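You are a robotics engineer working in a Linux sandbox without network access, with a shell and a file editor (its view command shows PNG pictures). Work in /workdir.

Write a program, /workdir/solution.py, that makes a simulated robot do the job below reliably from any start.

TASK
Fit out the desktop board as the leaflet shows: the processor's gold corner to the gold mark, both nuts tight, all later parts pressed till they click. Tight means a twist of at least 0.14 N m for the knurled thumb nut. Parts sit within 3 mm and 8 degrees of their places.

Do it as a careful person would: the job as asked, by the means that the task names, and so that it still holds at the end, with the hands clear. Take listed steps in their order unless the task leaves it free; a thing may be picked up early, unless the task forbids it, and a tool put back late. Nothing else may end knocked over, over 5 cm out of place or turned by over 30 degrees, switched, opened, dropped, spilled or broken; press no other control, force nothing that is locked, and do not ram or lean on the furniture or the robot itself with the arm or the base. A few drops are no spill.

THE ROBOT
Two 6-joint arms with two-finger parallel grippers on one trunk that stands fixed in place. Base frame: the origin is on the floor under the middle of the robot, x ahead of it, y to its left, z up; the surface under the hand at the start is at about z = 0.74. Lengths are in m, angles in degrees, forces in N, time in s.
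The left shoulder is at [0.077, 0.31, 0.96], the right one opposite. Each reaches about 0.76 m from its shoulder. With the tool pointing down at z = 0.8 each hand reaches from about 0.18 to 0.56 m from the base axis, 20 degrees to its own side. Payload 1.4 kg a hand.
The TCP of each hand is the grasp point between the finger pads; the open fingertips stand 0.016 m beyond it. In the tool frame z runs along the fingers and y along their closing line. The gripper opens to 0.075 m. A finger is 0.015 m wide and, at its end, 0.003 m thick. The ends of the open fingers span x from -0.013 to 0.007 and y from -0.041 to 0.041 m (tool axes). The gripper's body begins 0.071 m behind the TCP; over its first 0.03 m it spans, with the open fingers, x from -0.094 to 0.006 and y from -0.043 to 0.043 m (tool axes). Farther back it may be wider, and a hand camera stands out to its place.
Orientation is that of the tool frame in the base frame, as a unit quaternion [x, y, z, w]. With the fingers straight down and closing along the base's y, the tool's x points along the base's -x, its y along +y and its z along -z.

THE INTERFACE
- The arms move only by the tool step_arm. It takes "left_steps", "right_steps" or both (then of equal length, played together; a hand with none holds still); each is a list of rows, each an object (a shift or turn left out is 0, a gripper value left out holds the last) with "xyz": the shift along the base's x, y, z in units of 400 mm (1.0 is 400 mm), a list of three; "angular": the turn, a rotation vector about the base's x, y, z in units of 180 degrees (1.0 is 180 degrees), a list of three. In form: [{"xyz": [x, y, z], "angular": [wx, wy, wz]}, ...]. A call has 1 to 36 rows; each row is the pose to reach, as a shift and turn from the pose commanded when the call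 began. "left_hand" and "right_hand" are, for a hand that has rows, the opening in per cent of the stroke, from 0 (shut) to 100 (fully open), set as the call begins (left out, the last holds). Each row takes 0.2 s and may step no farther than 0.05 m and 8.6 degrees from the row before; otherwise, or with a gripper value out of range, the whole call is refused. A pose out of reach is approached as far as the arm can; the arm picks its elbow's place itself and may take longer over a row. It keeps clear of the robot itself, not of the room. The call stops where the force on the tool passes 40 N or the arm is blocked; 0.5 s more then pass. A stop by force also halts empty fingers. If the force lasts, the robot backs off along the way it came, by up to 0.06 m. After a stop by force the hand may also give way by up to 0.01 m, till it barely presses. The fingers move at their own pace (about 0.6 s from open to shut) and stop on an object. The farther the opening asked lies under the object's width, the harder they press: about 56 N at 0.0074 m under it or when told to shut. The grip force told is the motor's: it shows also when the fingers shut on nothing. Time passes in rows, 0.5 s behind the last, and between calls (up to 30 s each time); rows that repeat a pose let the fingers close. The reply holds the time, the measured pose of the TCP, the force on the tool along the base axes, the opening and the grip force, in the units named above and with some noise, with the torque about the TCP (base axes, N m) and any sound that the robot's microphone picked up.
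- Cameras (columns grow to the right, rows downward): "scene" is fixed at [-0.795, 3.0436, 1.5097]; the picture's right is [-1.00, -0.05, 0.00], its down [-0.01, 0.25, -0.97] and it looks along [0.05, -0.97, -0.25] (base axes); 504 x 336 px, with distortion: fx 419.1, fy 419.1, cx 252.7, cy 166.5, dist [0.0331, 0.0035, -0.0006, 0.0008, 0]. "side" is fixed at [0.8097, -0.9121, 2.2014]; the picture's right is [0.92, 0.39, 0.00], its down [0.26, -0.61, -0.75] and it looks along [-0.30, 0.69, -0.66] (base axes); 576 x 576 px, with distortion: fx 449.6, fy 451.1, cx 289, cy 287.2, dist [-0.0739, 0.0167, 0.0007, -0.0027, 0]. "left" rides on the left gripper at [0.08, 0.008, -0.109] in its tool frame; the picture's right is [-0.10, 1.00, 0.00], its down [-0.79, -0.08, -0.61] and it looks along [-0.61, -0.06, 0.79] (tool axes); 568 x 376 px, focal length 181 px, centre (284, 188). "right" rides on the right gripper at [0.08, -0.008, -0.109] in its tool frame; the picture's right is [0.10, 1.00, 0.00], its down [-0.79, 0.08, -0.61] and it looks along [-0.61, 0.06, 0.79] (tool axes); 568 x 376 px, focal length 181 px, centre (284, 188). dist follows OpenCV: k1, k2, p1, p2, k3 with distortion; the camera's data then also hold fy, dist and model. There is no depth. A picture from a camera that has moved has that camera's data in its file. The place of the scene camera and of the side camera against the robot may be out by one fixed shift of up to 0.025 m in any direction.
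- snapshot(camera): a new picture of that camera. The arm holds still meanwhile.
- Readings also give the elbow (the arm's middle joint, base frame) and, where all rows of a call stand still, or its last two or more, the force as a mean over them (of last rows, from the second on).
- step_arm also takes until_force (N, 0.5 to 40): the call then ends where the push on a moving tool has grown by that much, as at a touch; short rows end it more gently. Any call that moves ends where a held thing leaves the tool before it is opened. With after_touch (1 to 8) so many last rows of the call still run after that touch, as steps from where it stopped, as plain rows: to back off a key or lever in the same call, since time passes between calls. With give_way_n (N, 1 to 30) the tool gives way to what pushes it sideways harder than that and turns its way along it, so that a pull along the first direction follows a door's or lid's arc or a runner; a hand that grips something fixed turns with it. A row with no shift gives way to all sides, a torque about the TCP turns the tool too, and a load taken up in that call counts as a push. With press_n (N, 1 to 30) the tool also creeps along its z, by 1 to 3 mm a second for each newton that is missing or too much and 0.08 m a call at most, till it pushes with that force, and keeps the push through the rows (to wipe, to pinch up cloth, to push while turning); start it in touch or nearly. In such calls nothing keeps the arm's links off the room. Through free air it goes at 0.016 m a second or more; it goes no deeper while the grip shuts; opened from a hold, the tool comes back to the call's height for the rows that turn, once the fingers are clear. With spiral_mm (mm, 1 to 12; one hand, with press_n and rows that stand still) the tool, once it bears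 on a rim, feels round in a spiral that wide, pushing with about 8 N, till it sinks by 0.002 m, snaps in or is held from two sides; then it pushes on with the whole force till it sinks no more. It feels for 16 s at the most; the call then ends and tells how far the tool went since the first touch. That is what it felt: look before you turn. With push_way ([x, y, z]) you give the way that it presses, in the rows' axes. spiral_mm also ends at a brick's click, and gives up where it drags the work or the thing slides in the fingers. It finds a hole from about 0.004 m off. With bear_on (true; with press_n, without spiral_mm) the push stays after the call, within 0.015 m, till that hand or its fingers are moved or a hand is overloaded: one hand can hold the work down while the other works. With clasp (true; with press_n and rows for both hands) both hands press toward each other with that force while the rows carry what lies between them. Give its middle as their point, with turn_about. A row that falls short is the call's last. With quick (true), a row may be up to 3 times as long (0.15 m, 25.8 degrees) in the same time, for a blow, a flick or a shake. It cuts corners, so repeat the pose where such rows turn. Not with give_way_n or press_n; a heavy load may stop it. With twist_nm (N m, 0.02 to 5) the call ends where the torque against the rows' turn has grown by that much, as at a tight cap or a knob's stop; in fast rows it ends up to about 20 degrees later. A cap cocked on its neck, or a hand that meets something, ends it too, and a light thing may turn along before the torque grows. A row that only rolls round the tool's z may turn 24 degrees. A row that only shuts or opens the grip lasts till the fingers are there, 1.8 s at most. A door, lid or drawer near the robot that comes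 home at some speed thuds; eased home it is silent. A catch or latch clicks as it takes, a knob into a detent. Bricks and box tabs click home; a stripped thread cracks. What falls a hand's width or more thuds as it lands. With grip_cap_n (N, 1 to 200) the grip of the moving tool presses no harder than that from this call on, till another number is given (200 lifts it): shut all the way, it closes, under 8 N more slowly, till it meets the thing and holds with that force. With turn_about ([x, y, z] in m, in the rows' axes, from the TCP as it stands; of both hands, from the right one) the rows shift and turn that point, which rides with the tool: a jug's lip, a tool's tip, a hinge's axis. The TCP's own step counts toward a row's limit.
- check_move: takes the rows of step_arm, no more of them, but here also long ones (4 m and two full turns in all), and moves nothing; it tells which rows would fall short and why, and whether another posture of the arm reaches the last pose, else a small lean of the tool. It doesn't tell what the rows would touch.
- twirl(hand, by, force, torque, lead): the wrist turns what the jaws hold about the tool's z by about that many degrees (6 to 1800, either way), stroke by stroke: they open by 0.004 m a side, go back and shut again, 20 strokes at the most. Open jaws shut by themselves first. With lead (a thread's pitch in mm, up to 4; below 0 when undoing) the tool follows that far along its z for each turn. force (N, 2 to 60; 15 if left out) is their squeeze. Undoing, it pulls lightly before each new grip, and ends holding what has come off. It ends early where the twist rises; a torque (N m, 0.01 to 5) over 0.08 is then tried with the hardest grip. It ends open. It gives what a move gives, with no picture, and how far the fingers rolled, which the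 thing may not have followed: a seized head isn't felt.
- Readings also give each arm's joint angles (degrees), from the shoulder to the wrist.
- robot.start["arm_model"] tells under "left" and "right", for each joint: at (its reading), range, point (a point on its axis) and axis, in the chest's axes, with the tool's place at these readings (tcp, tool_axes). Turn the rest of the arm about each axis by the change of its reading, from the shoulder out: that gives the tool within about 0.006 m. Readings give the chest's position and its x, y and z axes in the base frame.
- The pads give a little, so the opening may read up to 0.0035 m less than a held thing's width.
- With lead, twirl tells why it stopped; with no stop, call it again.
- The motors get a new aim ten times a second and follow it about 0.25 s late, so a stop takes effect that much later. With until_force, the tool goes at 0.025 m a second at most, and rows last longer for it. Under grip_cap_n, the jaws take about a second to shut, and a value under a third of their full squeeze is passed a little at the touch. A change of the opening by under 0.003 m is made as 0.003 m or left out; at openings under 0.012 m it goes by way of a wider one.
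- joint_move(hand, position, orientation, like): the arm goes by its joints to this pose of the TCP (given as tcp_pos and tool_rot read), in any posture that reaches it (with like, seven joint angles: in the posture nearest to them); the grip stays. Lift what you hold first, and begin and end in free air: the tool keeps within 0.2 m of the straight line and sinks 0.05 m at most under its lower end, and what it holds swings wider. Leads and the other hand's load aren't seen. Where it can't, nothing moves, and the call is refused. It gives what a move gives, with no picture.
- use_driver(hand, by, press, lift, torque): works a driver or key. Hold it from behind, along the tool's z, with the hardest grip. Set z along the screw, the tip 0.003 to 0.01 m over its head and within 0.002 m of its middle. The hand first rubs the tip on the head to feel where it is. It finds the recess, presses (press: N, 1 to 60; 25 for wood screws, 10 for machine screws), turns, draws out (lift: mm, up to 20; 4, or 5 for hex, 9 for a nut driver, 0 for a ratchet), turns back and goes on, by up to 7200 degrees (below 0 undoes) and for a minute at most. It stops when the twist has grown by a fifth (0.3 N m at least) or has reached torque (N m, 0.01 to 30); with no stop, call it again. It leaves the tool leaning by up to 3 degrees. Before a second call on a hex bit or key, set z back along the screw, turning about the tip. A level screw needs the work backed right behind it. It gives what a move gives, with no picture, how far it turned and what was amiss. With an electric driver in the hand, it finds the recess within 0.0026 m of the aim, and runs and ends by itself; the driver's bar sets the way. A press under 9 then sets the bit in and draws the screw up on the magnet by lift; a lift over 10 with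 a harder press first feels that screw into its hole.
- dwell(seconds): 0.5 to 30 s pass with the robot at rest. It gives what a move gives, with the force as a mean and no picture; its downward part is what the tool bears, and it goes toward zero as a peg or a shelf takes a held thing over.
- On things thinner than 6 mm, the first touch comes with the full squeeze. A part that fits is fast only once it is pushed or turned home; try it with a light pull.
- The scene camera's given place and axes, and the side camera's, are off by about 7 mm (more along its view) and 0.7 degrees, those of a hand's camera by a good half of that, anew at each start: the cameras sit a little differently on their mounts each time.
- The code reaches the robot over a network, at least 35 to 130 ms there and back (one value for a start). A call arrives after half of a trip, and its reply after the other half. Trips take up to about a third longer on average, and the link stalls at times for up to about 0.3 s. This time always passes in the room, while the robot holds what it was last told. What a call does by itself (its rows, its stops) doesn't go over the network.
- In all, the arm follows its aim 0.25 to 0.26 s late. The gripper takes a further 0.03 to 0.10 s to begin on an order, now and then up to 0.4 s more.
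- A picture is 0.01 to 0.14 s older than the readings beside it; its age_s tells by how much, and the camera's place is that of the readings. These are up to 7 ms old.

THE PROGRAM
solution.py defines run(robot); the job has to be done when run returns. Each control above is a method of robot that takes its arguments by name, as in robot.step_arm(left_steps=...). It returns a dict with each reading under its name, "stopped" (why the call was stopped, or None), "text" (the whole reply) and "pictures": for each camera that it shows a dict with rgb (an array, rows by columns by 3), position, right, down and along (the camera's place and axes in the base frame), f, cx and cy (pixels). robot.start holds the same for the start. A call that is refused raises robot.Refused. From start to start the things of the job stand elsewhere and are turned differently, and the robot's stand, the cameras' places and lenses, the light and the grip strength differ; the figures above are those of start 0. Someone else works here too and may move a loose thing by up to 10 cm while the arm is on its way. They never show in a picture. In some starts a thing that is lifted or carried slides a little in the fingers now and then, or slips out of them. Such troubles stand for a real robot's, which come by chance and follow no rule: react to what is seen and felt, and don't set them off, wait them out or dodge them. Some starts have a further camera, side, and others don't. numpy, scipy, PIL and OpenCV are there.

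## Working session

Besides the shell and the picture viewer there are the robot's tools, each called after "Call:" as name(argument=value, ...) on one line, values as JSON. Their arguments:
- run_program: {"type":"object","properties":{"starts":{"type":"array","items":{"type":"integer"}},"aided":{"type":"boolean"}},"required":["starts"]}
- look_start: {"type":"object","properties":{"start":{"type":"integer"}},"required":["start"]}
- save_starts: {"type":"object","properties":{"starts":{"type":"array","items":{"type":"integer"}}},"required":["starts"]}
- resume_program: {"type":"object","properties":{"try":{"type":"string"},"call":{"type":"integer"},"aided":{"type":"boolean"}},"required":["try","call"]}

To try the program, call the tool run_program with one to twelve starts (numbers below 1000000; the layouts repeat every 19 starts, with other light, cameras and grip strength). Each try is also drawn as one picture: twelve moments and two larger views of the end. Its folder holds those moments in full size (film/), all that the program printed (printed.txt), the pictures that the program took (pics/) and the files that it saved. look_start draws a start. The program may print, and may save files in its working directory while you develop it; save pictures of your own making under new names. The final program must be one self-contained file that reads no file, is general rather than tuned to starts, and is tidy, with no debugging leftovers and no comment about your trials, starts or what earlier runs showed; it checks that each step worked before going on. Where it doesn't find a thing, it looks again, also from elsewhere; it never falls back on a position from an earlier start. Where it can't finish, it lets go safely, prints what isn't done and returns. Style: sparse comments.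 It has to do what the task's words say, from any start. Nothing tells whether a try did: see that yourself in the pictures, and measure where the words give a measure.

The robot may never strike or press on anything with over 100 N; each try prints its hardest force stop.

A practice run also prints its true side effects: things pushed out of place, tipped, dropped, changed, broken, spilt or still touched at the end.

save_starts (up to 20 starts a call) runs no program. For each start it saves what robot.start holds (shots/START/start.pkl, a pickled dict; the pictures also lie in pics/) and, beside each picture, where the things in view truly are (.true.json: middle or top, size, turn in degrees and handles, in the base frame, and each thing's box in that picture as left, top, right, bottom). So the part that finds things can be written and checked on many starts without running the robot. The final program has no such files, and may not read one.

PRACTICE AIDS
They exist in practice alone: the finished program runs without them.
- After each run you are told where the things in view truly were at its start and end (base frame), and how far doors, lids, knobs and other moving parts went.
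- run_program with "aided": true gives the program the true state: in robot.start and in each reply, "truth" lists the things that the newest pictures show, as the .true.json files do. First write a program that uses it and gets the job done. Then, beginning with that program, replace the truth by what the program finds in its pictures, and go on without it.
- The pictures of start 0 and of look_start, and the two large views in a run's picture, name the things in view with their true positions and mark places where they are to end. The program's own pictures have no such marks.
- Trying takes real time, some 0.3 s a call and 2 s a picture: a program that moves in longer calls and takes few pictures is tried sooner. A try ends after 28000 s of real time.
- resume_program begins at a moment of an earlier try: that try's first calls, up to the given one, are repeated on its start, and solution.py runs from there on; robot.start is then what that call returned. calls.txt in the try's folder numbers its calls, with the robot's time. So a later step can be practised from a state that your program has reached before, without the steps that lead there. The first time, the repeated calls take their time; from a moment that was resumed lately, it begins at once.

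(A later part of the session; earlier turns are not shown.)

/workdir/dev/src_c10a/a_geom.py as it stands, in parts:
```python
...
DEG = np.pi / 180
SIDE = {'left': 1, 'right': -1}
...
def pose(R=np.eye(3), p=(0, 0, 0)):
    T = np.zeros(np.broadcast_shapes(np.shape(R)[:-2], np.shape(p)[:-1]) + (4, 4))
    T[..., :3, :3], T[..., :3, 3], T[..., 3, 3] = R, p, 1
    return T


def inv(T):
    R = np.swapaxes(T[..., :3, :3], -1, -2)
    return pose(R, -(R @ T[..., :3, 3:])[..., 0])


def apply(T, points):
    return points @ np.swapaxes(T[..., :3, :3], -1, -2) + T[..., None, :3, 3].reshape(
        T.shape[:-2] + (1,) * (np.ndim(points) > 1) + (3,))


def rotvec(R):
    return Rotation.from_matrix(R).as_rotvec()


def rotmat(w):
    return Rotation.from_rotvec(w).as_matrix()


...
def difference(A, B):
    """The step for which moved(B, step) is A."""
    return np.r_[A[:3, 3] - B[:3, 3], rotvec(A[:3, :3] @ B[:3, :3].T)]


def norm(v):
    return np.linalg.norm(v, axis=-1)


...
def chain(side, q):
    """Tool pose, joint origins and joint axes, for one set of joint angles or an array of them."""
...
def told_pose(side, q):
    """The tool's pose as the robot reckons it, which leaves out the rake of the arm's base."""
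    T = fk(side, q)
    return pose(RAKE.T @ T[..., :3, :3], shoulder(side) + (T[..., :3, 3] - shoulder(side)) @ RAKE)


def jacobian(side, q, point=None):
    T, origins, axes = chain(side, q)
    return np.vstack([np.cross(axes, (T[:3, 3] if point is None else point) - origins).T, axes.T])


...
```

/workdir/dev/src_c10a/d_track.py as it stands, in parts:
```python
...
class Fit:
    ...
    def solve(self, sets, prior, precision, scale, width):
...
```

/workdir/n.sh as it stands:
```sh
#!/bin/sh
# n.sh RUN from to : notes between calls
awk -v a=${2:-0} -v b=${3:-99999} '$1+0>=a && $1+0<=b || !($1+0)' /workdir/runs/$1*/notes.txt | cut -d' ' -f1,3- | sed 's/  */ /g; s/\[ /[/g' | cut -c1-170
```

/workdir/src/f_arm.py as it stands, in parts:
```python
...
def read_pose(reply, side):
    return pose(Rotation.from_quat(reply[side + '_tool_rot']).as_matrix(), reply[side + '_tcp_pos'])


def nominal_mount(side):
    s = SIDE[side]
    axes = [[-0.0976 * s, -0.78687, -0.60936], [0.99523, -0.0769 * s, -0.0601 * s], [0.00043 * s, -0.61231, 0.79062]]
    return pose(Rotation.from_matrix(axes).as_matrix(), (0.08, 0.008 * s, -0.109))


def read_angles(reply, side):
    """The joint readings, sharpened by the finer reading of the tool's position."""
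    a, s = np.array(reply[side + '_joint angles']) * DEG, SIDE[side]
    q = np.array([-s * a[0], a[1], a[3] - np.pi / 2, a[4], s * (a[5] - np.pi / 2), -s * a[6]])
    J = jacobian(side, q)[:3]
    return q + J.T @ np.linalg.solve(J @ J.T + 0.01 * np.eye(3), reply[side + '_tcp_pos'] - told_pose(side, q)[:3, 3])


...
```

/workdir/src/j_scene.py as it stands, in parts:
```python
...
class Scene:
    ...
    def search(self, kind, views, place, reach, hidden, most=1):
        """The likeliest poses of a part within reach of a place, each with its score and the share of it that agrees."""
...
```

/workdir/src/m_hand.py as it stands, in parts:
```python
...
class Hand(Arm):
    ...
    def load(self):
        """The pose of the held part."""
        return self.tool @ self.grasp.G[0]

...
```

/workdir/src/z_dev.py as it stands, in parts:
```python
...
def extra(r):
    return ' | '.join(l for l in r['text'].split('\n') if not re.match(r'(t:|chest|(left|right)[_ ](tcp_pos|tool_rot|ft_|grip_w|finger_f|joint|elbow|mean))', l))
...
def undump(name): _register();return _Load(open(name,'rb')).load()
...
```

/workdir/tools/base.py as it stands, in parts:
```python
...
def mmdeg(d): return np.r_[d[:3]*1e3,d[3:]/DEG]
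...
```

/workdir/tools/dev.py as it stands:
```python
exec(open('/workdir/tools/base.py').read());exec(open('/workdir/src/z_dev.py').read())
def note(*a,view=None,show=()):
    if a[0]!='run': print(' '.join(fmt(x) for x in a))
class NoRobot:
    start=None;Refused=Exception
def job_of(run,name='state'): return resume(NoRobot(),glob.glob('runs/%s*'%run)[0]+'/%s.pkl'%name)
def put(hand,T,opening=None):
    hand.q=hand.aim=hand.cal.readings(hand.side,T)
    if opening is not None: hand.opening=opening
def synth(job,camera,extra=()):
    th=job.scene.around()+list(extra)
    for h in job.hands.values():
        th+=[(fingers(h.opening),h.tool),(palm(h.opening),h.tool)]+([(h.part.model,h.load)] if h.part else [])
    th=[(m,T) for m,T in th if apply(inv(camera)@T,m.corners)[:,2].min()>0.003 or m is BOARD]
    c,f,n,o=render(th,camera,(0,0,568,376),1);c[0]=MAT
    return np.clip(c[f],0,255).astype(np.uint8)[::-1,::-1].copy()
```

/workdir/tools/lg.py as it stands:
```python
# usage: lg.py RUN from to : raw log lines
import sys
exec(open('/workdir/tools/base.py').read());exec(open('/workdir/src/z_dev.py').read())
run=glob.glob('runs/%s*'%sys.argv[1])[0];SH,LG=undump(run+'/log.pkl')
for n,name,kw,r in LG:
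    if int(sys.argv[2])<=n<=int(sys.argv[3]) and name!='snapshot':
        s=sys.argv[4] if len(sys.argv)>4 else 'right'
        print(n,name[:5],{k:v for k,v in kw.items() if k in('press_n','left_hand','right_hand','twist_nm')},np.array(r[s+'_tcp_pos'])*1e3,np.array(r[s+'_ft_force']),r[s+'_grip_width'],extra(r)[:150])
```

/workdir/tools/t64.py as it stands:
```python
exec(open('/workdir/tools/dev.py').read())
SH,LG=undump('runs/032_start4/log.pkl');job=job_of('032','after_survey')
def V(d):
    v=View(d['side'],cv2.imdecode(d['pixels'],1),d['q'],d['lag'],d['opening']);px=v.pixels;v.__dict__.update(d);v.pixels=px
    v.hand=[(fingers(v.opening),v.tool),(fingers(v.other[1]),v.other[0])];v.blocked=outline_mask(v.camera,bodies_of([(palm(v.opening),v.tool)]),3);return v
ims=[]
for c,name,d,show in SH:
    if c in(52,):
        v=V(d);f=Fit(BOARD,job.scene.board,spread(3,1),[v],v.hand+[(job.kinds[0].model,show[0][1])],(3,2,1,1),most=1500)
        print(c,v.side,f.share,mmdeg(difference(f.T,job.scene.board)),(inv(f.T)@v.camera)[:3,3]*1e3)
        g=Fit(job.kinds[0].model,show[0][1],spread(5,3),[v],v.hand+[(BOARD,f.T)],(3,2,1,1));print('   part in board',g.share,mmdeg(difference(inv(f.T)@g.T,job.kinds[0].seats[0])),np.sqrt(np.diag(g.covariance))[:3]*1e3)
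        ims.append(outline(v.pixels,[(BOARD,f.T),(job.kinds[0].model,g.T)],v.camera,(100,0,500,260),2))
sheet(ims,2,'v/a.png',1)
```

```bash
cd /workdir && python3 tools/lg.py 032 44 72 left | cut -c1-150; cat t64.py; sed -n 44,54p runs/032*/calls.txt | cut -c1-200
```

```text
45 step_ {} [266.4 449.  977.1] [4.  1.5 0.8] 0.075 
46 step_ {'left_hand': 100.0} [478.1  99.  820.2] [ 1.1 -0.8  2.8] 0.075 
50 step_ {} [482.2  94.1 822.1] [ 1.2 -0.2  3.2] 0.075 
53 step_ {} [481.9  94.2 821.7] [ 1.7 -0.9  2.4] 0.075 
56 step_ {} [481.6  94.1 821.3] [ 0.  -0.2  2.4] 0.075 
57 step_ {} [481.4  94.2 821. ] [0.5 0.5 2.5] 0.075 
58 step_ {} [481.2  94.1 820.5] [-0.5 -0.8  2.5] 0.075 
59 step_ {} [481.   94.2 820.3] [ 0.6 -0.1  3.2] 0.075 
62 step_ {} [480.6  94.4 820.2] [0.2 0.1 2.4] 0.075 
63 step_ {} [480.5  94.5 820. ] [0.1 0.  3.2] 0.075 
66 step_ {} [480.3  94.5 819.8] [0.4 0.7 3. ] 0.075 
67 step_ {} [480.3  94.5 819.7] [0.6 1.7 2.4] 0.075 
68 step_ {} [480.1  94.5 819.6] [ 0.8 -0.3  1.8] 0.075 
71 step_ {} [480.   94.5 819.4] [0.5 0.3 1.7] 0.075 
72 step_ {'right_hand': 74.66666547457378} [479.9  94.6 819.2] [1.6 0.4 2.1] 0.075 
44 89.8 s snapshot
45 92.9 s step_arm
46 97.4 s step_arm
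47 97.5 s snapshot
48 98.0 s snapshot
49 98.7 s snapshot
50 101.1 s step_arm
51 101.1 s snapshot
52 101.5 s snapshot
53 104.0 s step_arm
54 104.0 s snapshotcat: t64.py: No such file or directory
```

```bash
cd /workdir && ls runs/032*/pics | head -30; ls runs/032*/pics | wc -l; cat runs/032*/pics/$(ls runs/032*/pics | grep json | sed -n 20p); ls /workdir/*.py | tr '\n' ' '; du -sh runs; df -h /workdir | tail -1
```

```text
000_left.json
000_left.png
000_right.json
000_right.png
000_scene.json
000_scene.png
000_side.json
000_side.png
003_right.json
003_right.png
006_right.json
006_right.png
008_right.json
008_right.png
011_right.json
011_right.png
013_right.json
013_right.png
016_right.json
016_right.png
018_right.json
018_right.png
021_right.json
021_right.png
025_left.json
025_left.png
027_left.json
027_left.png
030_left.json
030_left.png
1694
{"position": [0.3431, 0.103, 0.9664], "right": [0.8837, -0.4681, 0.0043], "down": [-0.3603, -0.6741, 0.6448], "along": [-0.2989, -0.5713, -0.7644], "f": 181.0, "cx": 284.0, "cy": 188.0, "age_s": 0.022}/workdir/look.py /workdir/pv.py /workdir/sfm.py /workdir/show.py /workdir/solution.py /workdir/t46.py /workdir/t50.py /workdir/t51.py /workdir/t52.py /workdir/t53.py /workdir/t54.py /workdir/t55.py /workdir/t56.py /workdir/t57.py /workdir/t58.py /workdir/t59.py /workdir/t60.py /workdir/t61.py /workdir/t62.py /workdir/tab.py /workdir/vw.py /workdir/x5.py /workdir/x6.py /workdir/x7.py /workdir/x8.py /workdir/x9.py /workdir/xlib.py 3.0G	runs
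/dev/vda        252G  4.9G   77G   6% /
```

```bash
cd /workdir && cat tools/base.py | head -40; cat > t65.py <<'E'
exec(open('/workdir/tools/dev.py').read())
import json
run=glob.glob('runs/032*')[0];SH,LG=undump(run+'/log.pkl')
last=None;out=[]
for n,name,kw,r in LG:
    if name!='snapshot':
        if 'left_tcp_pos' in r: last=r;ln=n;lname=name;lkw=kw
        continue
    s=kw['camera'];j=json.load(open(run+'/pics/%03d_%s.json'%(n,s)))
    C=pose(Rotation.from_matrix(np.array([j['right'],j['down'],j['along']]).T).as_matrix(),j['position'])
    T=C@inv(nominal_mount(s));q=read_angles(last,s)
    d=difference(T,told_pose(s,q))
    J=jacobian(s,q);dq=np.linalg.solve(J,d)
    out.append((n,s=='left',n-ln,j['age_s'],*mmdeg(d),*(dq/DEG)))
out=np.array(out)
for s in(0,1):
    o=out[out[:,1]==s];print('median',np.median(o[:,4:],0),'\nmad',1.48*np.median(abs(o[:,4:]-np.median(o[:,4:],0)),0))
    big=norm(o[:,4:7]);print(len(o),[(t,(big>t).sum()) for t in(.3,.5,1,2,4)])
print(out[norm(out[:,4:7])>1.5][:40])
E
python3 t65.py
```

```text
import sys,os,glob,pickle,time
os.chdir('/workdir');sys.path.insert(0,'/workdir')
for _f in sorted(glob.glob('src/[a-y]_*.py')): exec(compile(open(_f).read(),_f,'exec'))
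from show import snaps,img,sheet
np.set_printoptions(precision=2,suppress=True,linewidth=170)
def gam(im,g=.6): return (255*np.clip(im/255,0,1)**g).astype(np.uint8)
def load8():
    ids,C=pickle.load(open('poses8.pkl','rb'));S=snaps('004_start8');return [img(S[i]) for i in ids],C
def outline(im,things,C,frame,k=5,g=.6,col=(255,255,0)):
    u0,v0,u1,v1=frame
    o=cv2.resize(gam(im[v0:v1,u0:u1],g),None,fx=k,fy=k,interpolation=cv2.INTER_CUBIC)
    if things:
        c,f,n,ow=render(things,C,frame,k);c=c[f]
        e=np.zeros(f.shape,bool);e[1:]|=abs(c[1:]-c[:-1]).max(2)>3;e[:,1:]|=abs(c[:,1:]-c[:,:-1]).max(2)>3
        o[e]=(o[e]*.45+np.array(col)*.55).astype(np.uint8)
    return o[::-1,::-1]
sys.modules['sol']=sys.modules['__main__']
def mmdeg(d): return np.r_[d[:3]*1e3,d[3:]/DEG]
def data(s):
    cal,V=pickle.load(open('data/s%d.pkl'%s,'rb'))
    for v in V:
        v.blocked=outline_mask(v.camera,bodies_of([(palm(v.opening),v.tool)]),3);v.hand=[(fingers(v.opening),v.tool)];v.backdrop=None
        balance(v,np.ones(3),cal.board)
    return cal,V
def mosaic(cal,V,x,y,z,pitch=.001,power=6):
    g=np.stack(np.meshgrid(np.arange(x[1],x[0],-pitch),np.arange(y[1],y[0],-pitch),indexing='ij'),-1);p=apply(cal.board,np.c_[g.reshape(-1,2),np.full(g[...,0].size,z)]).reshape(g.shape[:2]+(3,));tot=0;wt=1e-9
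    for v in V:
        px=project(v.camera,p);d=p-v.camera[:3,3];ok=(d@v.camera[:3,2]>.01)&(px>0).all(-1)&(px<(567,375)).all(-1)&(sample(v.blocked|outline_mask(v.camera,bodies_of(v.hand),2),px)==0)
        w=(ok*(-d[...,2]/norm(d)**2/5)**power)[...,None];tot=tot+w*sample(v.pixels/v.gain,px);wt=wt+w
    return np.clip(tot/wt,0,255).astype(np.uint8)
import json
def truth(s):
    th={}
    for f in glob.glob(f'shots/{s}/pics/*.true.json'):
        for t in json.load(open(f))['things']: th[(t['name'],tuple(t['centre']))]=t
    return list(th.values())Traceback (most recent call last):
  File "/workdir/t65.py", line 9, in <module>
    s=kw['camera'];j=json.load(open(run+'/pics/%03d_%s.json'%(n,s)))
                               ~~~~^^^^^^^^^^^^^^^^^^^^^^^^^^^^^^^^
FileNotFoundError: [Errno 2] No such file or directory: 'runs/032_start4/pics/005_right.json'
```

```bash
cd /workdir && head -12 runs/032*/calls.txt; python3 - <<'E'
import re
s=open('t65.py').read()
s=s.replace("last=None;out=[]","last=None;out=[];F=iter(sorted([f for f in glob.glob(run+'/pics/*.json') if '/000_' not in f],key=lambda f:int(f.split('/')[-1].split('_')[0])))")
s=s.replace("j=json.load(open(run+'/pics/%03d_%s.json'%(n,s)))","f=next(F,None)\n    if f is None: break\n    assert s in f.split('/')[-1];j=json.load(open(f))")
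open('t65.py','w').write(s)
E
python3 t65.py
```

```text
1 2.7 s step_arm
2 4.1 s step_arm
3 4.2 s snapshot
4 8.3 s step_arm
5 8.4 s snapshot
6 12.3 s step_arm
7 12.3 s snapshot
8 14.8 s step_arm
9 14.9 s snapshot
10 18.1 s step_arm
11 18.1 s snapshot
12 20.9 s step_arm
median [-0.81 -0.53 -0.33 -0.02  0.12  0.02 -0.02 -0.09  0.21 -0.01  0.04 -0.03] 
mad [0.29 0.3  0.38 0.06 0.08 0.05 0.04 0.06 0.12 0.16 0.06 0.06]
426 [(0.3, np.int64(426)), (0.5, np.int64(417)), (1, np.int64(300)), (2, np.int64(42)), (4, np.int64(6))]
median [-0.78  0.18  0.5   0.01  0.13  0.04 -0.01 -0.14  0.07  0.17 -0.02 -0.06] 
mad [0.26 0.32 0.3  0.05 0.06 0.05 0.04 0.07 0.1  0.16 0.05 0.08]
417 [(0.3, np.int64(417)), (0.5, np.int64(411)), (1, np.int64(252)), (2, np.int64(47)), (4, np.int64(8))]
[[  3.     0.     1.     0.04   2.11   1.73   0.29   0.25  -0.69   0.14   0.12  -0.08   0.21  -0.86  -0.03  -0.03]
 [  9.     0.     1.     0.04  -2.42  -0.1   -0.15   0.08   0.6   -0.44   0.01  -0.11   0.15   0.48   0.12   0.49]
 [ 17.     0.     1.     0.04  -1.18  -0.37  -1.14   0.     0.17  -0.02  -0.02  -0.02   0.34  -0.16   0.06  -0.  ]
 [ 20.     1.     1.     0.04  -1.24  -1.59   0.66  -0.1   -0.    -0.05  -0.23  -0.07  -0.03   0.08   0.    -0.21]
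 [ 26.     1.     1.     0.05  -2.24   0.23   0.49  -0.06   0.65   0.5   -0.02  -0.1   -0.05   0.7   -0.15  -0.6 ]
 [ 44.     0.     1.     0.06  -1.71  -0.46   0.22  -0.03   0.33   0.04  -0.06  -0.08   0.05   0.39   0.    -0.11]
 [ 47.     1.     1.     0.02  -0.17  -2.13   0.75  -0.33  -0.15  -0.08  -0.18  -0.08   0.1   -0.32  -0.15  -0.23]
 [ 49.     1.     3.     0.04   3.39  -4.62   2.48  -0.95  -1.06   0.18  -0.27  -0.06   0.17  -1.56  -0.18  -0.69]
 [ 51.     0.     1.     0.05  -1.01  -0.69  -0.89  -0.16   0.07   0.11   0.03  -0.08   0.37  -0.12  -0.09  -0.1 ]
 [ 74.     0.     1.     0.04  -1.52  -1.12  -0.23  -0.13   0.2    0.04  -0.02  -0.2    0.43   0.03   0.    -0.06]
 [ 91.     0.     3.     0.05   1.07   1.53   3.62  -0.12  -1.72   1.13  -0.05  -0.21   0.26  -0.84   0.49  -1.45]
 [106.     1.     1.     0.03  -1.     0.52   1.43   0.03   0.12  -0.    -0.01  -0.39   0.44   0.06  -0.05  -0.01]
 [111.     1.     1.     0.05  -1.16   0.83  -1.35   0.13   0.21   0.01  -0.02  -0.03   0.26  -0.    -0.06  -0.06]
 [126.     1.     3.     0.04   1.96  -1.28   1.81  -0.34  -0.55   0.07  -0.03  -0.1    0.01  -0.57  -0.04  -0.16]
 [146.     0.     1.     0.06   0.68  -0.81  -1.22  -0.11  -0.25  -0.03  -0.09   0.14   0.15  -0.55  -0.02  -0.07]
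 [150.     0.     1.     0.03  -1.87  -0.07  -0.03   0.03   0.33   0.02  -0.08  -0.06   0.11   0.27  -0.06  -0.11]
 [153.     1.     1.     0.03  -1.62  -0.86  -0.56   0.02   0.28  -0.14  -0.12  -0.     0.1    0.18  -0.05   0.01]
 [155.     1.     3.     0.03  -0.32  -2.1    1.12  -0.07  -0.02  -0.25  -0.21   0.06  -0.36   0.26  -0.08   0.02]
 [176.     0.     1.     0.06  -1.22  -1.39  -0.24   0.01   0.23  -0.45  -0.21  -0.11   0.29   0.03  -0.02   0.24]
 [179.     0.     1.     0.03  -0.26  -0.28  -1.81  -0.02   0.05   0.39  -0.03   0.09   0.26  -0.27  -0.01  -0.42]
 [186.     1.     1.     0.04  -0.28  -2.09   0.21  -0.17   0.04  -0.25  -0.2    0.09  -0.17   0.08  -0.19  -0.  ]
 [188.     1.     3.     0.04   2.78  -3.87   2.    -0.47  -0.63  -0.29  -0.29   0.13  -0.56  -0.31  -0.33  -0.09]
 [197.     0.     1.     0.04  -1.13  -0.75  -1.55  -0.22   0.14   0.12   0.04  -0.04   0.46  -0.17  -0.1   -0.09]
 [213.     0.     1.     0.05  -1.24  -0.8    0.27  -0.11   0.19   0.04   0.    -0.22   0.36   0.08   0.02  -0.04]
 [217.     0.     1.     0.03  -1.06  -0.84  -1.09  -0.18   0.19   0.08   0.02  -0.1    0.49  -0.12  -0.    -0.06]
 [220.     0.     1.     0.03   0.77   1.12  -1.8    0.5   -0.29  -0.25  -0.03  -0.21   0.76  -1.1    0.24   0.24]
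 [224.     0.     1.     0.03  -1.4   -0.57   0.17  -0.06   0.17   0.03   0.02  -0.28   0.49  -0.04   0.04  -0.  ]
 [227.     1.     1.     0.03  -0.36  -2.48   0.23  -0.16   0.01  -0.18  -0.26   0.04  -0.08  -0.03  -0.13  -0.12]
 [229.     1.     3.     0.05   0.68  -4.11   1.01  -0.35  -0.23  -0.16  -0.38   0.05  -0.22  -0.23  -0.24  -0.31]
 [270.     1.     1.     0.05  -0.67  -2.49   0.35  -0.19   0.07  -0.16  -0.25   0.    -0.03   0.01  -0.18  -0.15]
 [272.     1.     3.     0.04   1.99  -4.03   2.11  -0.42  -0.57  -0.17  -0.34  -0.04  -0.3   -0.38  -0.25  -0.25]
 [276.     0.     1.     0.04  -1.41  -0.51  -1.35  -0.14   0.16   0.04   0.06  -0.1    0.51  -0.2   -0.03   0.02]
 [279.     0.     1.     0.03  -1.09  -0.97  -0.69  -0.13   0.08   0.14   0.01  -0.25   0.64  -0.24  -0.05  -0.14]
 [301.     0.     1.     0.03  -1.53  -0.83   0.48  -0.03   0.24  -0.04  -0.02  -0.24   0.29   0.16   0.1    0.03]
 [304.     1.     1.     0.05  -0.65  -1.82   0.19  -0.26   0.07  -0.12  -0.14  -0.03   0.07  -0.06  -0.26  -0.1 ]
 [306.     1.     3.     0.03   1.48  -3.67   0.87  -0.55  -0.41  -0.16  -0.25   0.02  -0.09  -0.53  -0.42  -0.23]
 [310.     0.     1.     0.03  -1.18  -0.61  -1.44  -0.17   0.18   0.11   0.04  -0.08   0.51  -0.18  -0.04  -0.08]
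 [323.     0.     1.     0.05  -0.89  -0.85  -0.91  -0.1    0.11   0.05  -0.01  -0.19   0.59  -0.25  -0.02  -0.07]
 [346.     1.     1.     0.03  -0.35   0.16   1.48   0.09   0.02   0.01  -0.01  -0.26  -0.     0.27   0.09   0.03]
 [355.     0.     3.     0.05   1.68   0.03   0.64  -0.07  -0.79   0.3   -0.01  -0.03   0.1   -0.54   0.01  -0.48]]
```

```bash
cd /workdir && cat > t66.py <<'E'
exec(open('/workdir/tools/dev.py').read())
import json
for r in ('032_start4','031_start8','026_start5'):
  run='runs/'+r;SH,LG=undump(run+'/log.pkl')[:2]
  F=iter(sorted([f for f in glob.glob(run+'/pics/*.json') if '/000_' not in f],key=lambda f:int(f.split('/')[-1].split('_')[0])))
  last=None;D={'left':[],'right':[]};prev=None
  for n,name,kw,r in LG:
    if name!='snapshot':
        if 'left_tcp_pos' in r: last=r;lkw=kw
        continue
    s=kw['camera'];f=next(F,None)
    if f is None or s not in f.split('/')[-1]: break
    if last is None: continue
    j=json.load(open(f))
    C=pose(Rotation.from_matrix(np.array([j['right'],j['down'],j['along']]).T).as_matrix(),j['position'])
    T=read_pose(last,s);M=inv(T)@C
    p=C[:3,:3].T@(T[:3,3]-C[:3,3])
    D[s].append((*p,*rotvec(M[:3,:3]@nominal_mount(s)[:3,:3].T)))
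  for s in D:
    d=np.array(D[s])
    if len(d):
      m=np.median(d,0);R=rotmat(m[3:])@nominal_mount(s)[:3,:3];print(run,s,len(d),(-R@m[:3]*1e3).round(2),m[3:]/DEG,'mad',mmdeg(1.48*np.median(abs(d-m),0)))
E
python3 t66.py; python3 - <<'E'
exec(open('/workdir/tools/dev.py').read())
for k in (0,3,7,12):
    st=pickle.load(open('shots/%d/start.pkl'%k,'rb'))
    for s in SIDE:
        j=st['pictures'][s];C=pose(Rotation.from_matrix(np.array([j['right'],j['down'],j['along']]).T).as_matrix(),j['position'])
        T=read_pose(st,s);print(k,s,(inv(T)@C)[:3,3]*1e3,rotvec((inv(T)@C)[:3,:3]@nominal_mount(s)[:3,:3].T)/DEG,j['f'],st[s+'_tool_rot'])
E
```

```text
runs/032_start4 left 417 [  80.31    7.85 -109.85] [-0.02  0.08 -0.06] mad [0.42 0.51 0.31 0.1  0.09 0.08]
runs/032_start4 right 426 [  80.57   -7.43 -109.21] [-0.06  0.04  0.05] mad [0.52 0.5  0.54 0.1  0.09 0.1 ]
runs/031_start8 left 23 [  79.84    7.64 -110.12] [-0.04  0.05 -0.02] mad [0.15 0.15 0.15 0.03 0.05 0.05]
runs/031_start8 right 79 [  80.23   -7.28 -108.73] [ 0.02  0.05 -0.03] mad [0.32 0.42 0.43 0.07 0.1  0.1 ]
0 left [  79.6     8.29 -109.75] [-0.1   0.05  0.01] 181.0 [-0.006, 1.0, 0.002, -0.009]
0 right [  79.91   -7.36 -109.07] [-0.1  -0.02  0.06] 181.0 [-0.005, 1.0, 0.002, 0.004]
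3 left [  79.97    8.01 -109.65] [ 0.02 -0.01  0.03] 181.0 [0.004, 1.0, -0.008, 0.0]
3 right [  80.41   -7.56 -109.27] [0.08 0.04 0.04] 181.0 [-0.003, 1.0, 0.003, 0.002]
7 left [  79.84    7.21 -109.7 ] [-0.15 -0.01 -0.03] 181.0 [0.007, 1.0, -0.009, -0.001]
7 right [  79.52   -8.35 -108.89] [ 0.08  0.06 -0.01] 181.0 [-0.003, 1.0, 0.004, 0.002]
12 left [  79.95    8.23 -109.59] [ 0.07 -0.09 -0.04] 181.0 [0.006, 1.0, -0.006, -0.002]
12 right [  80.57   -7.63 -109.12] [ 0.05  0.02 -0.14] 181.0 [-0.003, 1.0, 0.005, -0.001]
```

```bash
cd /workdir && cat > t67.py <<'E'
exec(open('/workdir/tools/dev.py').read())
import json
run='runs/032_start4';SH,LG=undump(run+'/log.pkl')[:2]
F=iter(sorted([f for f in glob.glob(run+'/pics/*.json') if '/000_' not in f],key=lambda f:int(f.split('/')[-1].split('_')[0])))
last=None
for n,name,kw,r in LG[:140]:
    if name!='snapshot':
        if 'left_tcp_pos' in r: last=r;lkw=kw
        continue
    s=kw['camera'];f=next(F,None)
    j=json.load(open(f))
    C=pose(Rotation.from_matrix(np.array([j['right'],j['down'],j['along']]).T).as_matrix(),j['position'])
    T=read_pose(last,s);M=inv(T)@C
    p=C[:3,:3].T@(T[:3,3]-C[:3,3])
    if n>46: print(n,s,-nominal_mount(s)[:3,:3]@p*1e3,rotvec(M[:3,:3]@nominal_mount(s)[:3,:3].T)/DEG,np.array(j['position'])*1e3,j['along'],j['age_s'])
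print([k for k in r])
print([r for n,name,kw,r in LG[:10] if name=='snapshot'][0])
E
python3 t67.py | sort -k2,2 -s
```

```text
['stopped', 'text', 't', 'left_tcp_pos', 'left_tool_rot', 'left_ft_force', 'left_ft_torque', 'left_grip_width', 'left_finger_force', 'left_joint angles', 'left_elbow', 'right_tcp_pos', 'right_tool_rot', 'right_ft_force', 'right_ft_torque', 'right_grip_width', 'right_finger_force', 'right_joint angles', 'right_elbow', "left joints allow a turn about the tool's z of", 'chest position', 'chest axes']
{'stopped': None, 'text': 'taken', 'taken': ''}
47 left [  79.98    5.72 -108.87] [ 0.41 -0.11 -0.09] [358.2 134.7 871.5] [0.8946, -0.2738, -0.3531] 0.023
49 left [  76.31    3.08 -107.7 ] [ 0.94 -1.1  -0.27] [360.8 132.2 870.9] [0.9013, -0.2735, -0.3359] 0.038
52 left [  80.7     8.13 -109.6 ] [-0.09  0.19 -0.03] [360.6 132.2 870.6] [0.901, -0.2734, -0.3368] 0.044
55 left [  80.5     8.02 -109.86] [-0.11  0.15 -0.04] [360.4 132.3 870.7] [0.9006, -0.2733, -0.3379] 0.026
61 left [  80.54    8.01 -110.14] [-0.03  0.21 -0.08] [359.5 132.4 869.9] [0.8995, -0.2734, -0.3407] 0.032
65 left [  80.67    7.84 -109.8 ] [-0.03  0.15 -0.08] [359.1 132.4 869.5] [0.899, -0.2733, -0.3421] 0.047
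70 left [  80.49    8.44 -109.44] [-0.05  0.08 -0.09] [359.1 132.8 868.8] [0.8988, -0.273, -0.343] 0.051
75 left [  80.53    8.33 -109.48] [-0.06  0.03 -0.09] [358.8 132.8 868.5] [0.8984, -0.2729, -0.3441] 0.052
82 left [  80.63    7.45 -108.96] [ 0.05 -0.04  0.05] [476.1  65.8 876.8] [-0.0962, -0.8541, -0.5112] 0.036
86 left [  80.15    7.3  -109.89] [ 0.06  0.   -0.12] [473.1  76.2 853.1] [-0.0734, -0.8591, -0.5064] 0.049
90 left [  80.14    7.12 -109.66] [ 0.07 -0.08 -0.11] [470.2  69.5 856. ] [-0.0654, -0.8351, -0.5461] 0.05
96 left [  79.94    7.3  -109.3 ] [ 0.02 -0.01  0.02] [469.1  62.3 873. ] [-0.0613, -0.771, -0.6339] 0.03
101 left [  80.08    7.08 -109.67] [ 0.12  0.02 -0.09] [468.4  60.5 870. ] [-0.0715, -0.7557, -0.6509] 0.047
106 left [  80.19    7.01 -110.52] [ 0.09  0.03 -0.  ] [471.4  62.2 896.9] [-0.0619, -0.7623, -0.6442] 0.028
111 left [  80.18    6.11 -108.45] [ 0.16 -0.02 -0.02] [469.3  -0.2 893.8] [-0.1707, -0.7561, -0.6319] 0.048
124 left [  79.4     7.18 -109.41] [ 0.05 -0.16 -0.13] [356.6 132.  873.5] [0.8986, -0.2708, -0.345] 0.023
126 left [  77.58    6.33 -109.1 ] [ 0.25 -0.58 -0.1 ] [357.9 131.4 873.4] [0.9013, -0.2716, -0.3375] 0.044
129 left [  80.34    7.76 -109.8 ] [-0.1   0.1  -0.02] [357.7 131.4 873.1] [0.901, -0.2716, -0.3384] 0.034
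134 left [  80.71    7.66 -109.65] [ 0.    0.14 -0.06] [357.1 131.2 872.5] [0.9005, -0.2715, -0.3396] 0.025
139 left [  80.73    7.91 -109.58] [-0.01  0.2  -0.08] [356.8 131.3 872.1] [0.9001, -0.2715, -0.3408] 0.049
48 right [  80.52   -6.91 -108.72] [-0.03  0.03  0.04] [ 476.1 -157.   872.9] [-0.0926, 0.8031, -0.5886] 0.034
51 right [  80.89   -7.02 -108.24] [-0.21  0.12 -0.15] [ 479.  -153.8  866.3] [-0.0936, 0.7834, -0.6145] 0.053
54 right [  80.92   -6.98 -108.75] [-0.13  0.08 -0.04] [ 476.6 -156.6  864.5] [-0.0842, 0.7974, -0.5975] 0.056
60 right [  80.35   -7.24 -109.07] [-0.09 -0.03  0.01] [ 478.8 -155.5  863.5] [-0.091, 0.7965, -0.5978] 0.025
64 right [  80.68   -7.19 -108.62] [-0.22  0.05 -0.08] [ 477.2 -154.4  863.5] [-0.0848, 0.7987, -0.5958] 0.04
69 right [  80.46   -7.16 -108.81] [-0.04  0.04 -0.01] [ 475.5 -153.9  859.1] [-0.0887, 0.7882, -0.6089] 0.051
74 right [  81.15   -6.45 -109.06] [-0.18  0.09  0.11] [ 477.1 -155.9  885.5] [-0.0844, 0.7937, -0.6024] 0.039
79 right [  79.98   -6.98 -108.77] [-0.17 -0.13 -0.07] [475.9 -67.6 901.2] [-0.5361, 0.3515, -0.7675] 0.033
89 right [  79.41   -8.68 -109.42] [ 0.22 -0.21 -0.82] [ 472.2 -271.9  960.7] [-0.1547, 0.9162, -0.3696] 0.036
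91 right [  79.14  -11.92 -109.55] [ 0.7  -0.29 -2.03] [ 473.9 -270.4  964. ] [-0.1579, 0.9138, -0.3744] 0.054
97 right [  79.82   -6.97 -109.8 ] [-0.   -0.01  0.06] [ 473.1 -270.1  963.6] [-0.1594, 0.9136, -0.374] 0.034
102 right [  79.84   -6.98 -109.8 ] [-0.01 -0.04  0.05] [ 472.9 -270.   963.5] [-0.16, 0.9136, -0.374] 0.024
107 right [  79.85   -6.91 -109.91] [-0.02 -0.07  0.03] [ 472.6 -269.9  963.4] [-0.1605, 0.9135, -0.374] 0.042
114 right [  80.88   -7.18 -108.31] [ 0.    0.   -0.03] [ 479.6 -155.4  874.8] [-0.1236, 0.8502, -0.5118] 0.048
117 right [  80.64   -6.72 -109.48] [-0.28 -0.1   0.03] [ 484.5 -158.5  873.9] [-0.1048, 0.8494, -0.5172] 0.042
121 right [  80.7    -6.76 -109.19] [-0.18  0.04  0.08] [ 483.4 -155.3  876.8] [-0.1177, 0.8347, -0.5379] 0.037
125 right [  80.81   -7.04 -108.79] [-0.22  0.01 -0.01] [ 475.7 -157.4  875.7] [-0.0968, 0.8052, -0.5849] 0.054
128 right [  80.7    -7.27 -108.87] [-0.05  0.12 -0.04] [ 477.5 -152.7  865.3] [-0.0901, 0.7915, -0.6045] 0.03
133 right [  80.38   -7.21 -109.14] [-0.11 -0.01 -0.05] [ 477.2 -152.   858.5] [-0.0971, 0.7846, -0.6124] 0.047
138 right [  80.85   -7.04 -109.05] [-0.14  0.14 -0.04] [ 479.1 -153.1  886.9] [-0.0933, 0.7908, -0.6049] 0.038
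```

```bash
cd /workdir && grep '!!' runs/032*/notes.txt | cut -d' ' -f4- | sed 's/[0-9.-]\+/N/g' | sort | uniq -c | sort -rn | cut -c1-330; python3 - <<'E'
exec(open('/workdir/tools/dev.py').read())
run='runs/032_start4';SH,LG=undump(run+'/log.pkl')[:2]
k=0
for n,name,kw,r in LG:
    if 'out of reach' in r['text'] and k<2: k+=1;print(n,r['stopped'],[x for x in r if 'left' not in x and 'right' not in x],extra(r))
E
```

```text
     41 stopped in row N (left hand): the arm was blocked (hand on something outside)
     39 left hand out of reach, approached as far as the arm can: row N (row N: the arm would meet the other arm; short by N m and N degrees)
     27 left hand out of reach, approached as far as the arm can: row N (row N: the arm can't take that pose from this posture; short by N m and N degrees)
     16 stopped in row N (left hand): the force on the tool passed its limit at N N (the readings are from after the stop)
     14 stopped in row N (left hand): the arm was blocked
      8 heard: snap
      7 stopped in row N (right hand): the arm was blocked (hand on something outside)
      1 stopped in row N (right hand): the held thing left the tool
      1 stopped (right hand): the arm was blocked
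      1 left hand out of reach, approached as far as the arm can: row N (row N: the arm would meet the robot's body; short by N m and N degrees) | stopped in row N (left hand): the arm was blocked (arm near the robot's body)
      1 left hand out of reach, approached as far as the arm can: row N (row N: the arm would meet the robot's body; short by N m and N degrees)
      1 left hand out of reach, approached as far as the arm can: row N (row N: joint N at its end (N is at the shoulder); short by N m and N degrees) | stopped in row N (left hand): the force on the tool passed its limit at N N (the readings are from after the stop)
      1 heard: pop | stopped in row N (left hand): the held thing left the tool
      1 heard: pop
397 None ['stopped', 'text', 't', 'chest position', 'chest axes'] left hand out of reach, approached as far as the arm can: row 18 (row 18: the arm would meet the robot's body; short by 0.023 m and 6.0 degrees)
1012 None ['stopped', 'text', 't', 'chest position', 'chest axes', 'stops so far'] left hand out of reach, approached as far as the arm can: row 5 (row 5: the arm would meet the other arm; short by 0.027 m and 4.0 degrees) | stops so far: 2
```

```bash
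cd /workdir && cat > t68.py <<'E'
exec(open('/workdir/tools/dev.py').read())
run='runs/032_start4';SH,LG=undump(run+'/log.pkl')[:2]
def segd(a,b,c,d):
    s=np.linspace(0,1,21)[:,None];return norm((a+(b-a)*s)[:,None]-(c+(d-c)*s)[None]).min()
def segs(side,q):
    T,o,_=chain(side,q);return [(o[1],o[2]),(o[2],o[3]),(o[3],o[4]),(o[4],apply(T,np.array([-.044,0,-.08]))),(apply(T,np.array([-.044,0,-.08])),T[:3,3]),(apply(T,np.array([.08,0,-.11])),)*2]
prev=-9;ok=[]
for n,name,kw,r in LG:
    if name=='snapshot': continue
    ql,qr=read_angles(r,'left'),read_angles(r,'right')
    D=np.array([[segd(*a,*b) for b in segs('right',qr)] for a in segs('left',ql)])
    if 'would meet' in r['text']:
        if n-prev>6: print(n,re.search(r'(left|right) hand out.*?would meet ([^)]*)',r['text']).groups(),np.array(r['left_tcp_pos']),np.array(r['right_tcp_pos']),'\n',(D*1e3).round().astype(int)[1:,1:].tolist(),ql/DEG,chain('left',ql)[1][2:5])
        prev=n
    else: ok.append(D)
print((np.min(ok,0)*1e3).round())
E
python3 t68.py
```

```text
397 ('left', "the robot's body; short by 0.023 m and 6.0 degrees") [0.28 0.17 0.83] [ 0.4  -0.01  0.8 ] 
 [[294, 297, 307, 339, 411], [257, 252, 253, 273, 355], [233, 204, 198, 202, 298], [233, 204, 189, 189, 295], [359, 330, 315, 315, 415]] [-31.71 -14.39  70.5   -3.7   -4.3   14.5 ] [[0.02 0.32 1.22]
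 [0.18 0.23 1.05]
 [0.22 0.2  0.99]]
1012 ('left', 'the other arm; short by 0.027 m and 4.0 degrees') [0.47 0.05 0.82] [ 0.48 -0.02  0.89] 
 [[209, 198, 158, 158, 285], [209, 183, 115, 112, 236], [218, 183, 110, 74, 207], [264, 208, 122, 68, 204], [273, 238, 168, 138, 238]] [-31.45  47.02 -16.31  43.48   6.22 -27.9 ] [[0.24 0.19 1.14]
 [0.45 0.06 1.07]
 [0.46 0.05 1.  ]]
1022 ('left', 'the other arm; short by 0.01 m and 1.0 degrees') [0.47 0.05 0.82] [ 0.48 -0.02  0.89] 
 [[216, 204, 162, 162, 290], [216, 190, 122, 119, 242], [226, 190, 118, 82, 215], [271, 216, 131, 76, 211], [270, 235, 165, 136, 238]] [-30.19  47.96 -18.14  46.08   5.3  -30.2 ] [[0.24 0.19 1.14]
 [0.45 0.07 1.07]
 [0.47 0.06 1.  ]]
1078 ('left', 'the other arm; short by 0.02 m and 3.0 degrees') [0.47 0.05 0.81] [ 0.48 -0.02  0.89] 
 [[209, 190, 147, 147, 274], [209, 184, 113, 108, 231], [227, 186, 113, 75, 209], [277, 219, 133, 73, 208], [267, 232, 160, 132, 236]] [-29.98  55.75 -30.36  57.67   3.41 -28.09] [[0.26 0.18 1.11]
 [0.48 0.06 1.06]
 [0.49 0.05 0.99]]
1108 ('left', 'the other arm; short by 0.006 m and 1.0 degrees') [0.46 0.06 0.8 ] [ 0.48 -0.02  0.89] 
 [[218, 194, 142, 142, 268], [218, 192, 119, 106, 230], [240, 196, 119, 80, 215], [292, 235, 148, 80, 215], [282, 245, 174, 138, 241]] [-29.55  54.72 -24.2   53.29   2.98 -29.6 ] [[0.26 0.18 1.12]
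 [0.47 0.06 1.05]
 [0.48 0.06 0.97]]
1148 ('left', 'the other arm; short by 0.006 m and 1.0 degrees') [0.46 0.06 0.79] [ 0.48 -0.02  0.89] 
 [[218, 193, 138, 138, 264], [218, 191, 119, 103, 228], [243, 198, 119, 79, 215], [297, 238, 152, 81, 215], [284, 247, 175, 137, 240]] [-29.54  55.82 -24.78  53.51   2.79 -29.9 ] [[0.26 0.18 1.11]
 [0.48 0.06 1.04]
 [0.48 0.06 0.97]]
1169 ('left', 'the other arm; short by 0.015 m and 2.0 degrees') [0.46 0.06 0.79] [ 0.48 -0.02  0.89] 
 [[223, 202, 148, 148, 274], [223, 198, 124, 110, 234], [244, 201, 124, 83, 218], [295, 237, 151, 83, 218], [290, 253, 181, 140, 243]] [-29.49  51.15 -16.81  44.76   4.   -30.2 ] [[0.25 0.19 1.13]
 [0.46 0.07 1.04]
 [0.47 0.07 0.97]]
1194 ('left', 'the other arm; short by 0.003 m and 0.0 degrees') [0.47 0.05 0.83] [ 0.48 -0.02  0.89] 
 [[215, 205, 164, 164, 291], [215, 189, 121, 119, 242], [223, 189, 116, 80, 212], [266, 212, 126, 72, 207], [270, 236, 167, 139, 238]] [-30.7   45.99 -14.81  43.     5.5  -31.  ] [[0.24 0.19 1.15]
 [0.45 0.07 1.07]
 [0.46 0.06 1.  ]]
1365 ('left', 'the other arm; short by 0.024 m and 4.0 degrees') [0.47 0.06 0.81] [ 0.47 -0.02  0.88] 
 [[214, 194, 147, 147, 274], [214, 188, 117, 109, 232], [233, 191, 116, 79, 213], [283, 226, 140, 78, 212], [274, 237, 164, 127, 234]] [-29.68  54.17 -25.49  52.83   4.11 -29.  ] [[0.26 0.18 1.12]
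 [0.47 0.06 1.06]
 [0.48 0.06 0.98]]
1558 ('left', 'the other arm; short by 0.039 m and 7.0 degrees') [0.46 0.11 0.75] [ 0.47 -0.02  0.88] 
 [[275, 231, 163, 154, 270], [276, 231, 163, 128, 254], [309, 253, 173, 126, 254], [364, 303, 218, 141, 266], [311, 267, 185, 129, 254]] [-23.86  83.52 -67.42  86.16   1.62 -25.9 ] [[0.32 0.19 0.99]
 [0.55 0.08 0.99]
 [0.54 0.09 0.92]]
1585 ('left', 'the other arm; short by 0.008 m and 1.0 degrees') [0.46 0.11 0.75] [ 0.47 -0.02  0.88] 
 [[261, 216, 149, 142, 256], [262, 216, 148, 114, 241], [296, 240, 159, 113, 241], [358, 297, 213, 134, 260], [311, 267, 187, 131, 254]] [-25.51  81.82 -64.01  85.17   6.6  -25.4 ] [[0.31 0.18 1.  ]
 [0.54 0.07 0.99]
 [0.53 0.08 0.92]]
2429 ('left', "the robot's body; short by 0.004 m and 1.0 degrees") [ 0.3  -0.    0.81] [ 0.27 -0.45  0.98] 
 [[413, 502, 493, 471, 424], [413, 502, 489, 455, 423], [443, 510, 488, 447, 427], [486, 529, 494, 447, 443], [566, 592, 564, 530, 527]] [-56.01  26.79  22.3   31.    -4.1   87.2 ] [[0.13 0.18 1.2 ]
 [0.25 0.01 1.05]
 [0.26 0.   0.98]]
[[404. 265. 265. 282. 276. 257.]
 [276. 204. 191. 135. 134. 208.]
 [256. 199. 173. 110. 100. 141.]
 [241. 190. 173. 105.  74.  80.]
 [241. 190. 162.  85.   9.  79.]
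 [258. 161. 150. 116.  61. 126.]]
```

```bash
cd /workdir && ./n.sh 032 340 1010 | grep  '=====\|peck\|push\|!!\|sits\|pressed\|no click\|shove\|STUCK\|pick\|EXC\|hand over\|SLIP' | uniq | cut -c1-125 | awk '{k=$2} k!="peck" || ++c[s]<7 {print} k=="====="{s++}' | head -150
```

```text
340 pick square heat sink left 0.75 at[490 356 765] z[0.48 -0.12 -0.87] y[0.23 0.97 -0. ] 36.0mm 52.0mm 13.0mm False
367 peck [0. 0. 0.]mm -0.8mm [-2.8 -0. 0.5 0.2 2.8 -0.3] [-9.4 5.8 11.9]
368 !! heard: snap
368 push 16 [-3.9 2.9 19.5] 1
371 ===== long heat sink 0
375 pick long heat sink left 3.53 at[287 267 758] z[0.02 0.02 -1. ] y[-0.13 0.99 0.01] 56.0mm 72.0mm 13.8mm True
387 hand over left at[310 -81 893] z[-0.5 -0.6 -0.63] y[-0.62 0.75 -0.22] at[299 -89 898] z[0.6 0.28 -0.75] y[-0.5 -0.6 -0.63
397 !! left hand out of reach, approached as far as the arm can: row 18 (row 18: the arm would meet the robot's body; short b
431 peck [0. 0. 0.]mm -2.2mm [-6.2 -1.7 -1.7 -1.1 0.7 0.1] [-4.5 -3.3 7.8]
432 push 16 [-4.7 -3.3 16.3] 0
433 push 22 [-1.9 -0.9 20.4] 0
436 push 28 [-2.6 -2.4 28.2] 0
439 no click [-6.3 -5.4 -3.1 -2. 0.9 0.1] False
451 peck [0. 0. 0.]mm -3.2mm [-3.7 -2.8 -1.8 -2.5 0.5 0. ] [2.5 2.9 7.9]
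452 push 16 [1.8 2.7 14. ] 0
453 push 22 [3. 3.5 22.4] 0
456 push 28 [-2.2 -1.5 28.2] 0
459 no click [-3.8 -2.1 -2.9 -2.3 0.7 0.3] False
472 peck [0.8 0. 0. ]mm -2.3mm [-1.3 -1.4 -3.3 -0.4 0.6 0.2] [-0.4 0.2 8.7]
473 push 16 [-2.6 -2.3 14.5] 0
474 push 22 [-0.5 0.1 21.2] 0
477 push 28 [-2.8 -1.8 28.5] 0
480 no click [-1.5 -2.4 -2.9 -2.2 0.6 0.7] False
503 peck [-0.8 0.7 0. ]mm -2.7mm [-4.4 -3. -2.4 -2.2 0.7 0.1] [2.7 3.4 9.1]
504 push 16 [0.2 1.3 13.5] 0
505 push 22 [2.8 1.7 22.4] 0
508 push 28 [-1.2 -1.3 28.5] 0
511 no click [-4.5 -3. -2.7 -2.4 1. 0.3] False
535 peck [0.1 -1.2 0. ]mm -4.5mm [-4.7 -9.2 -1.9 -3.2 1. 0. ] [-3.1 -2.7 7.5]
536 push 16 [-2.6 -4. 13.5] 0
537 push 22 [-2.8 -2.7 19.7] 0
540 push 28 [-1.1 -2.7 28.3] 0
543 no click [-4.6 -9.4 -1.5 -3.4 1.5 0. ] False
555 peck [0.8 1.1 0. ]mm -3.3mm [-1.5 -0.7 -2.9 -1.3 0.9 0.5] [-2.5 -2.7 7.3]
556 push 16 [-1.6 -0.5 13.3] 0
557 push 22 [-1.4 -0.9 20.8] 0
560 push 28 [-2. -1.8 28.6] 0
563 no click [-1.7 -0.8 -3.4 -2.1 0.9 0.7] True
567 sits 0.70 [-0.5 0.1 1. 2.9 1.8 -0.1]
579 push 16 [-7.5 0.2 8.2] 0
582 push 22 [-2.5 6. 17.2] 0
585 push 28 [-2.2 5.4 16.6] 0
589 shove 35 [-0.4 -2.7 8.2]
593 shove 42 [-0.3 -3.8 8.6]
595 pressed left at[401 -6 793] z[-0. -0. -1.] y[0.21 0.98 -0. ] False
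598 pick long heat sink left 0.35 at[403 -4 781] z[0.03 0.01 -1. ] y[1. 0.02 0.03] 14.0mm 30.0mm 20.8mm False
606 STUCK the right arm finds no free way
610 EXC Stuck('the right arm finds no free way')
610 ===== long heat sink 1
613 pick long heat sink right 3.74 at[626 -232 759] z[0.45 -0.04 -0.89] y[0.1 1. 0.01] 24.0mm 40.0mm 13.8mm True
622 hand over right at[319 -54 894] z[-0.22 0.68 -0.7 ] y[-0.13 0.69 0.71] at[312 -35 890] z[0.23 -0.77 -0.6 ] y[0.77 0.52 -0
651 !! heard: snap
653 peck [0. 0. 0.]mm -5.1mm [-0.8 -1.1 -3.9 -0.6 2.2 0. ] [5.5 -5. 9.2]
656 ===== clock cell 0
669 pick clock cell left 0.85 at[454 376 764] z[0.42 -0.06 -0.9 ] y[0.15 0.99 0.01] 3.2mm 19.2mm 15.5mm False
700 pick clock cell left 0.85 at[445 375 764] z[0.41 -0.08 -0.91] y[0.21 0.98 0. ] 3.2mm 19.2mm 15.5mm False
725 STUCK there is no way to get the clock cell to its place
725 EXC Stuck('there is no way to get the clock cell to its place')
725 ===== stick drive 0
728 pick stick drive right 4.69 at[407 -284 766] z[-0. 0.09 -1. ] y[1. -0.01 -0. ] 22.0mm 38.0mm 9.1mm False
756 peck [0. 0. 0.]mm 0.3mm [-0.2 -0.4 2.5 -0.7 -0.2 0.2] [2.8 0.8 11.4]
757 push 16 [0.5 0.5 18.5] 0
758 push 22 [-4.9 -1.9 25.9] 0
760 !! stopped in row 8 (right hand): the arm was blocked (hand on something outside)
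761 push 28 [5.1 1.2 5.2] 0
764 no click [-0.1 -0.5 2.6 -0.3 0. 0.3] True
768 sits 0.86 [0. -0.6 -0. -0.4 -0.9 0.3]
776 push 16 [2.2 1.8 19.7] 0
777 !! heard: snap
777 push 22 [-2.4 -0.7 27.7] 1
779 pressed right at[519 -45 774] z[0.3 0.17 -0.94] y[-0.48 0.88 0. ] True
779 ===== drive heat sink 0
782 pick drive heat sink right 0.43 at[407 -391 767] z[-0. -0.26 -0.97] y[-1. 0. 0.] 22.0mm 38.0mm 14.5mm False
808 peck [0. 0. 0.]mm -0.9mm [0. -1. 0.7 -0.4 -0.3 -0.2] [-1.7 -0.4 11.3]
809 push 16 [-8.3 -3. 18.4] 0
812 push 22 [-6. -2.2 24.6] 0
815 push 28 [-7.1 -4.7 28.7] 0
818 no click [0. 1.8 3.8 -2.5 1.3 0.5] False
839 peck [0. 0. 0.]mm -0.6mm [-0.7 -1.8 0.2 1. 0.1 0.3] [-5.8 -2.7 10.7]
840 push 16 [-6.4 -3.1 17.5] 0
843 push 22 [-7. -2.3 25. ] 0
845 !! heard: snap
846 push 28 [-11. -4.5 26.7] 1
847 !! heard: pop
848 !! heard: snap
849 ===== memory stick 0
856 pick memory stick left 6.84 at[366 281 763] z[0.24 0.13 -0.96] y[0.2 0.96 0.18] 34.0mm 42.0mm 24.0mm True
883 pick memory stick left 6.33 at[377 281 764] z[-0.33 0.22 -0.92] y[0.18 0.97 0.17] 34.0mm 42.0mm 24.0mm True
906 hand over left at[293 -51 903] z[0.1 -0.7 -0.71] y[-0.38 0.63 -0.68] at[262 -90 891] z[-0.15 0.76 -0.63] y[-0.47 0.5 0.73
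941 peck [0. 0. 0.]mm 0.6mm [0.5 -0.2 2. -0.5 -3. -0.1] [-0.1 -0.1 11.4]
942 push 16 [0.8 1.4 18.9] 0
945 push 22 [-3.9 -3.6 26.6] 0
948 !! stopped (right hand): the arm was blocked
948 push 28 [-3.6 -4.4 28.1] 0
951 no click [-0.2 -0.1 2.1 -0.3 -2.9 -0.2] True
955 sits 0.80 [-0.5 -0.8 2.4 -2. -2.5 0. ]
958 pick memory stick left 0.24 at[469 60 780] z[0.1 -0.02 -0.99] y[0.02 1. -0.02] 7.0mm 23.0mm 30.2mm False
1002 peck [0. 0. 0.]mm -0.1mm [-16. 6.9 2. 0.4 6. -0.3] [6.1 -3.5 8.9]
1003 push 16 [5. -2.5 15.9] 0
1004 push 22 [0. -0.5 21.4] 0
1007 push 28 [-2.4 1.5 28.6] 0
1010 no click [-22.1 7. 7.2 -0.5 11.3 -0.6] False
```

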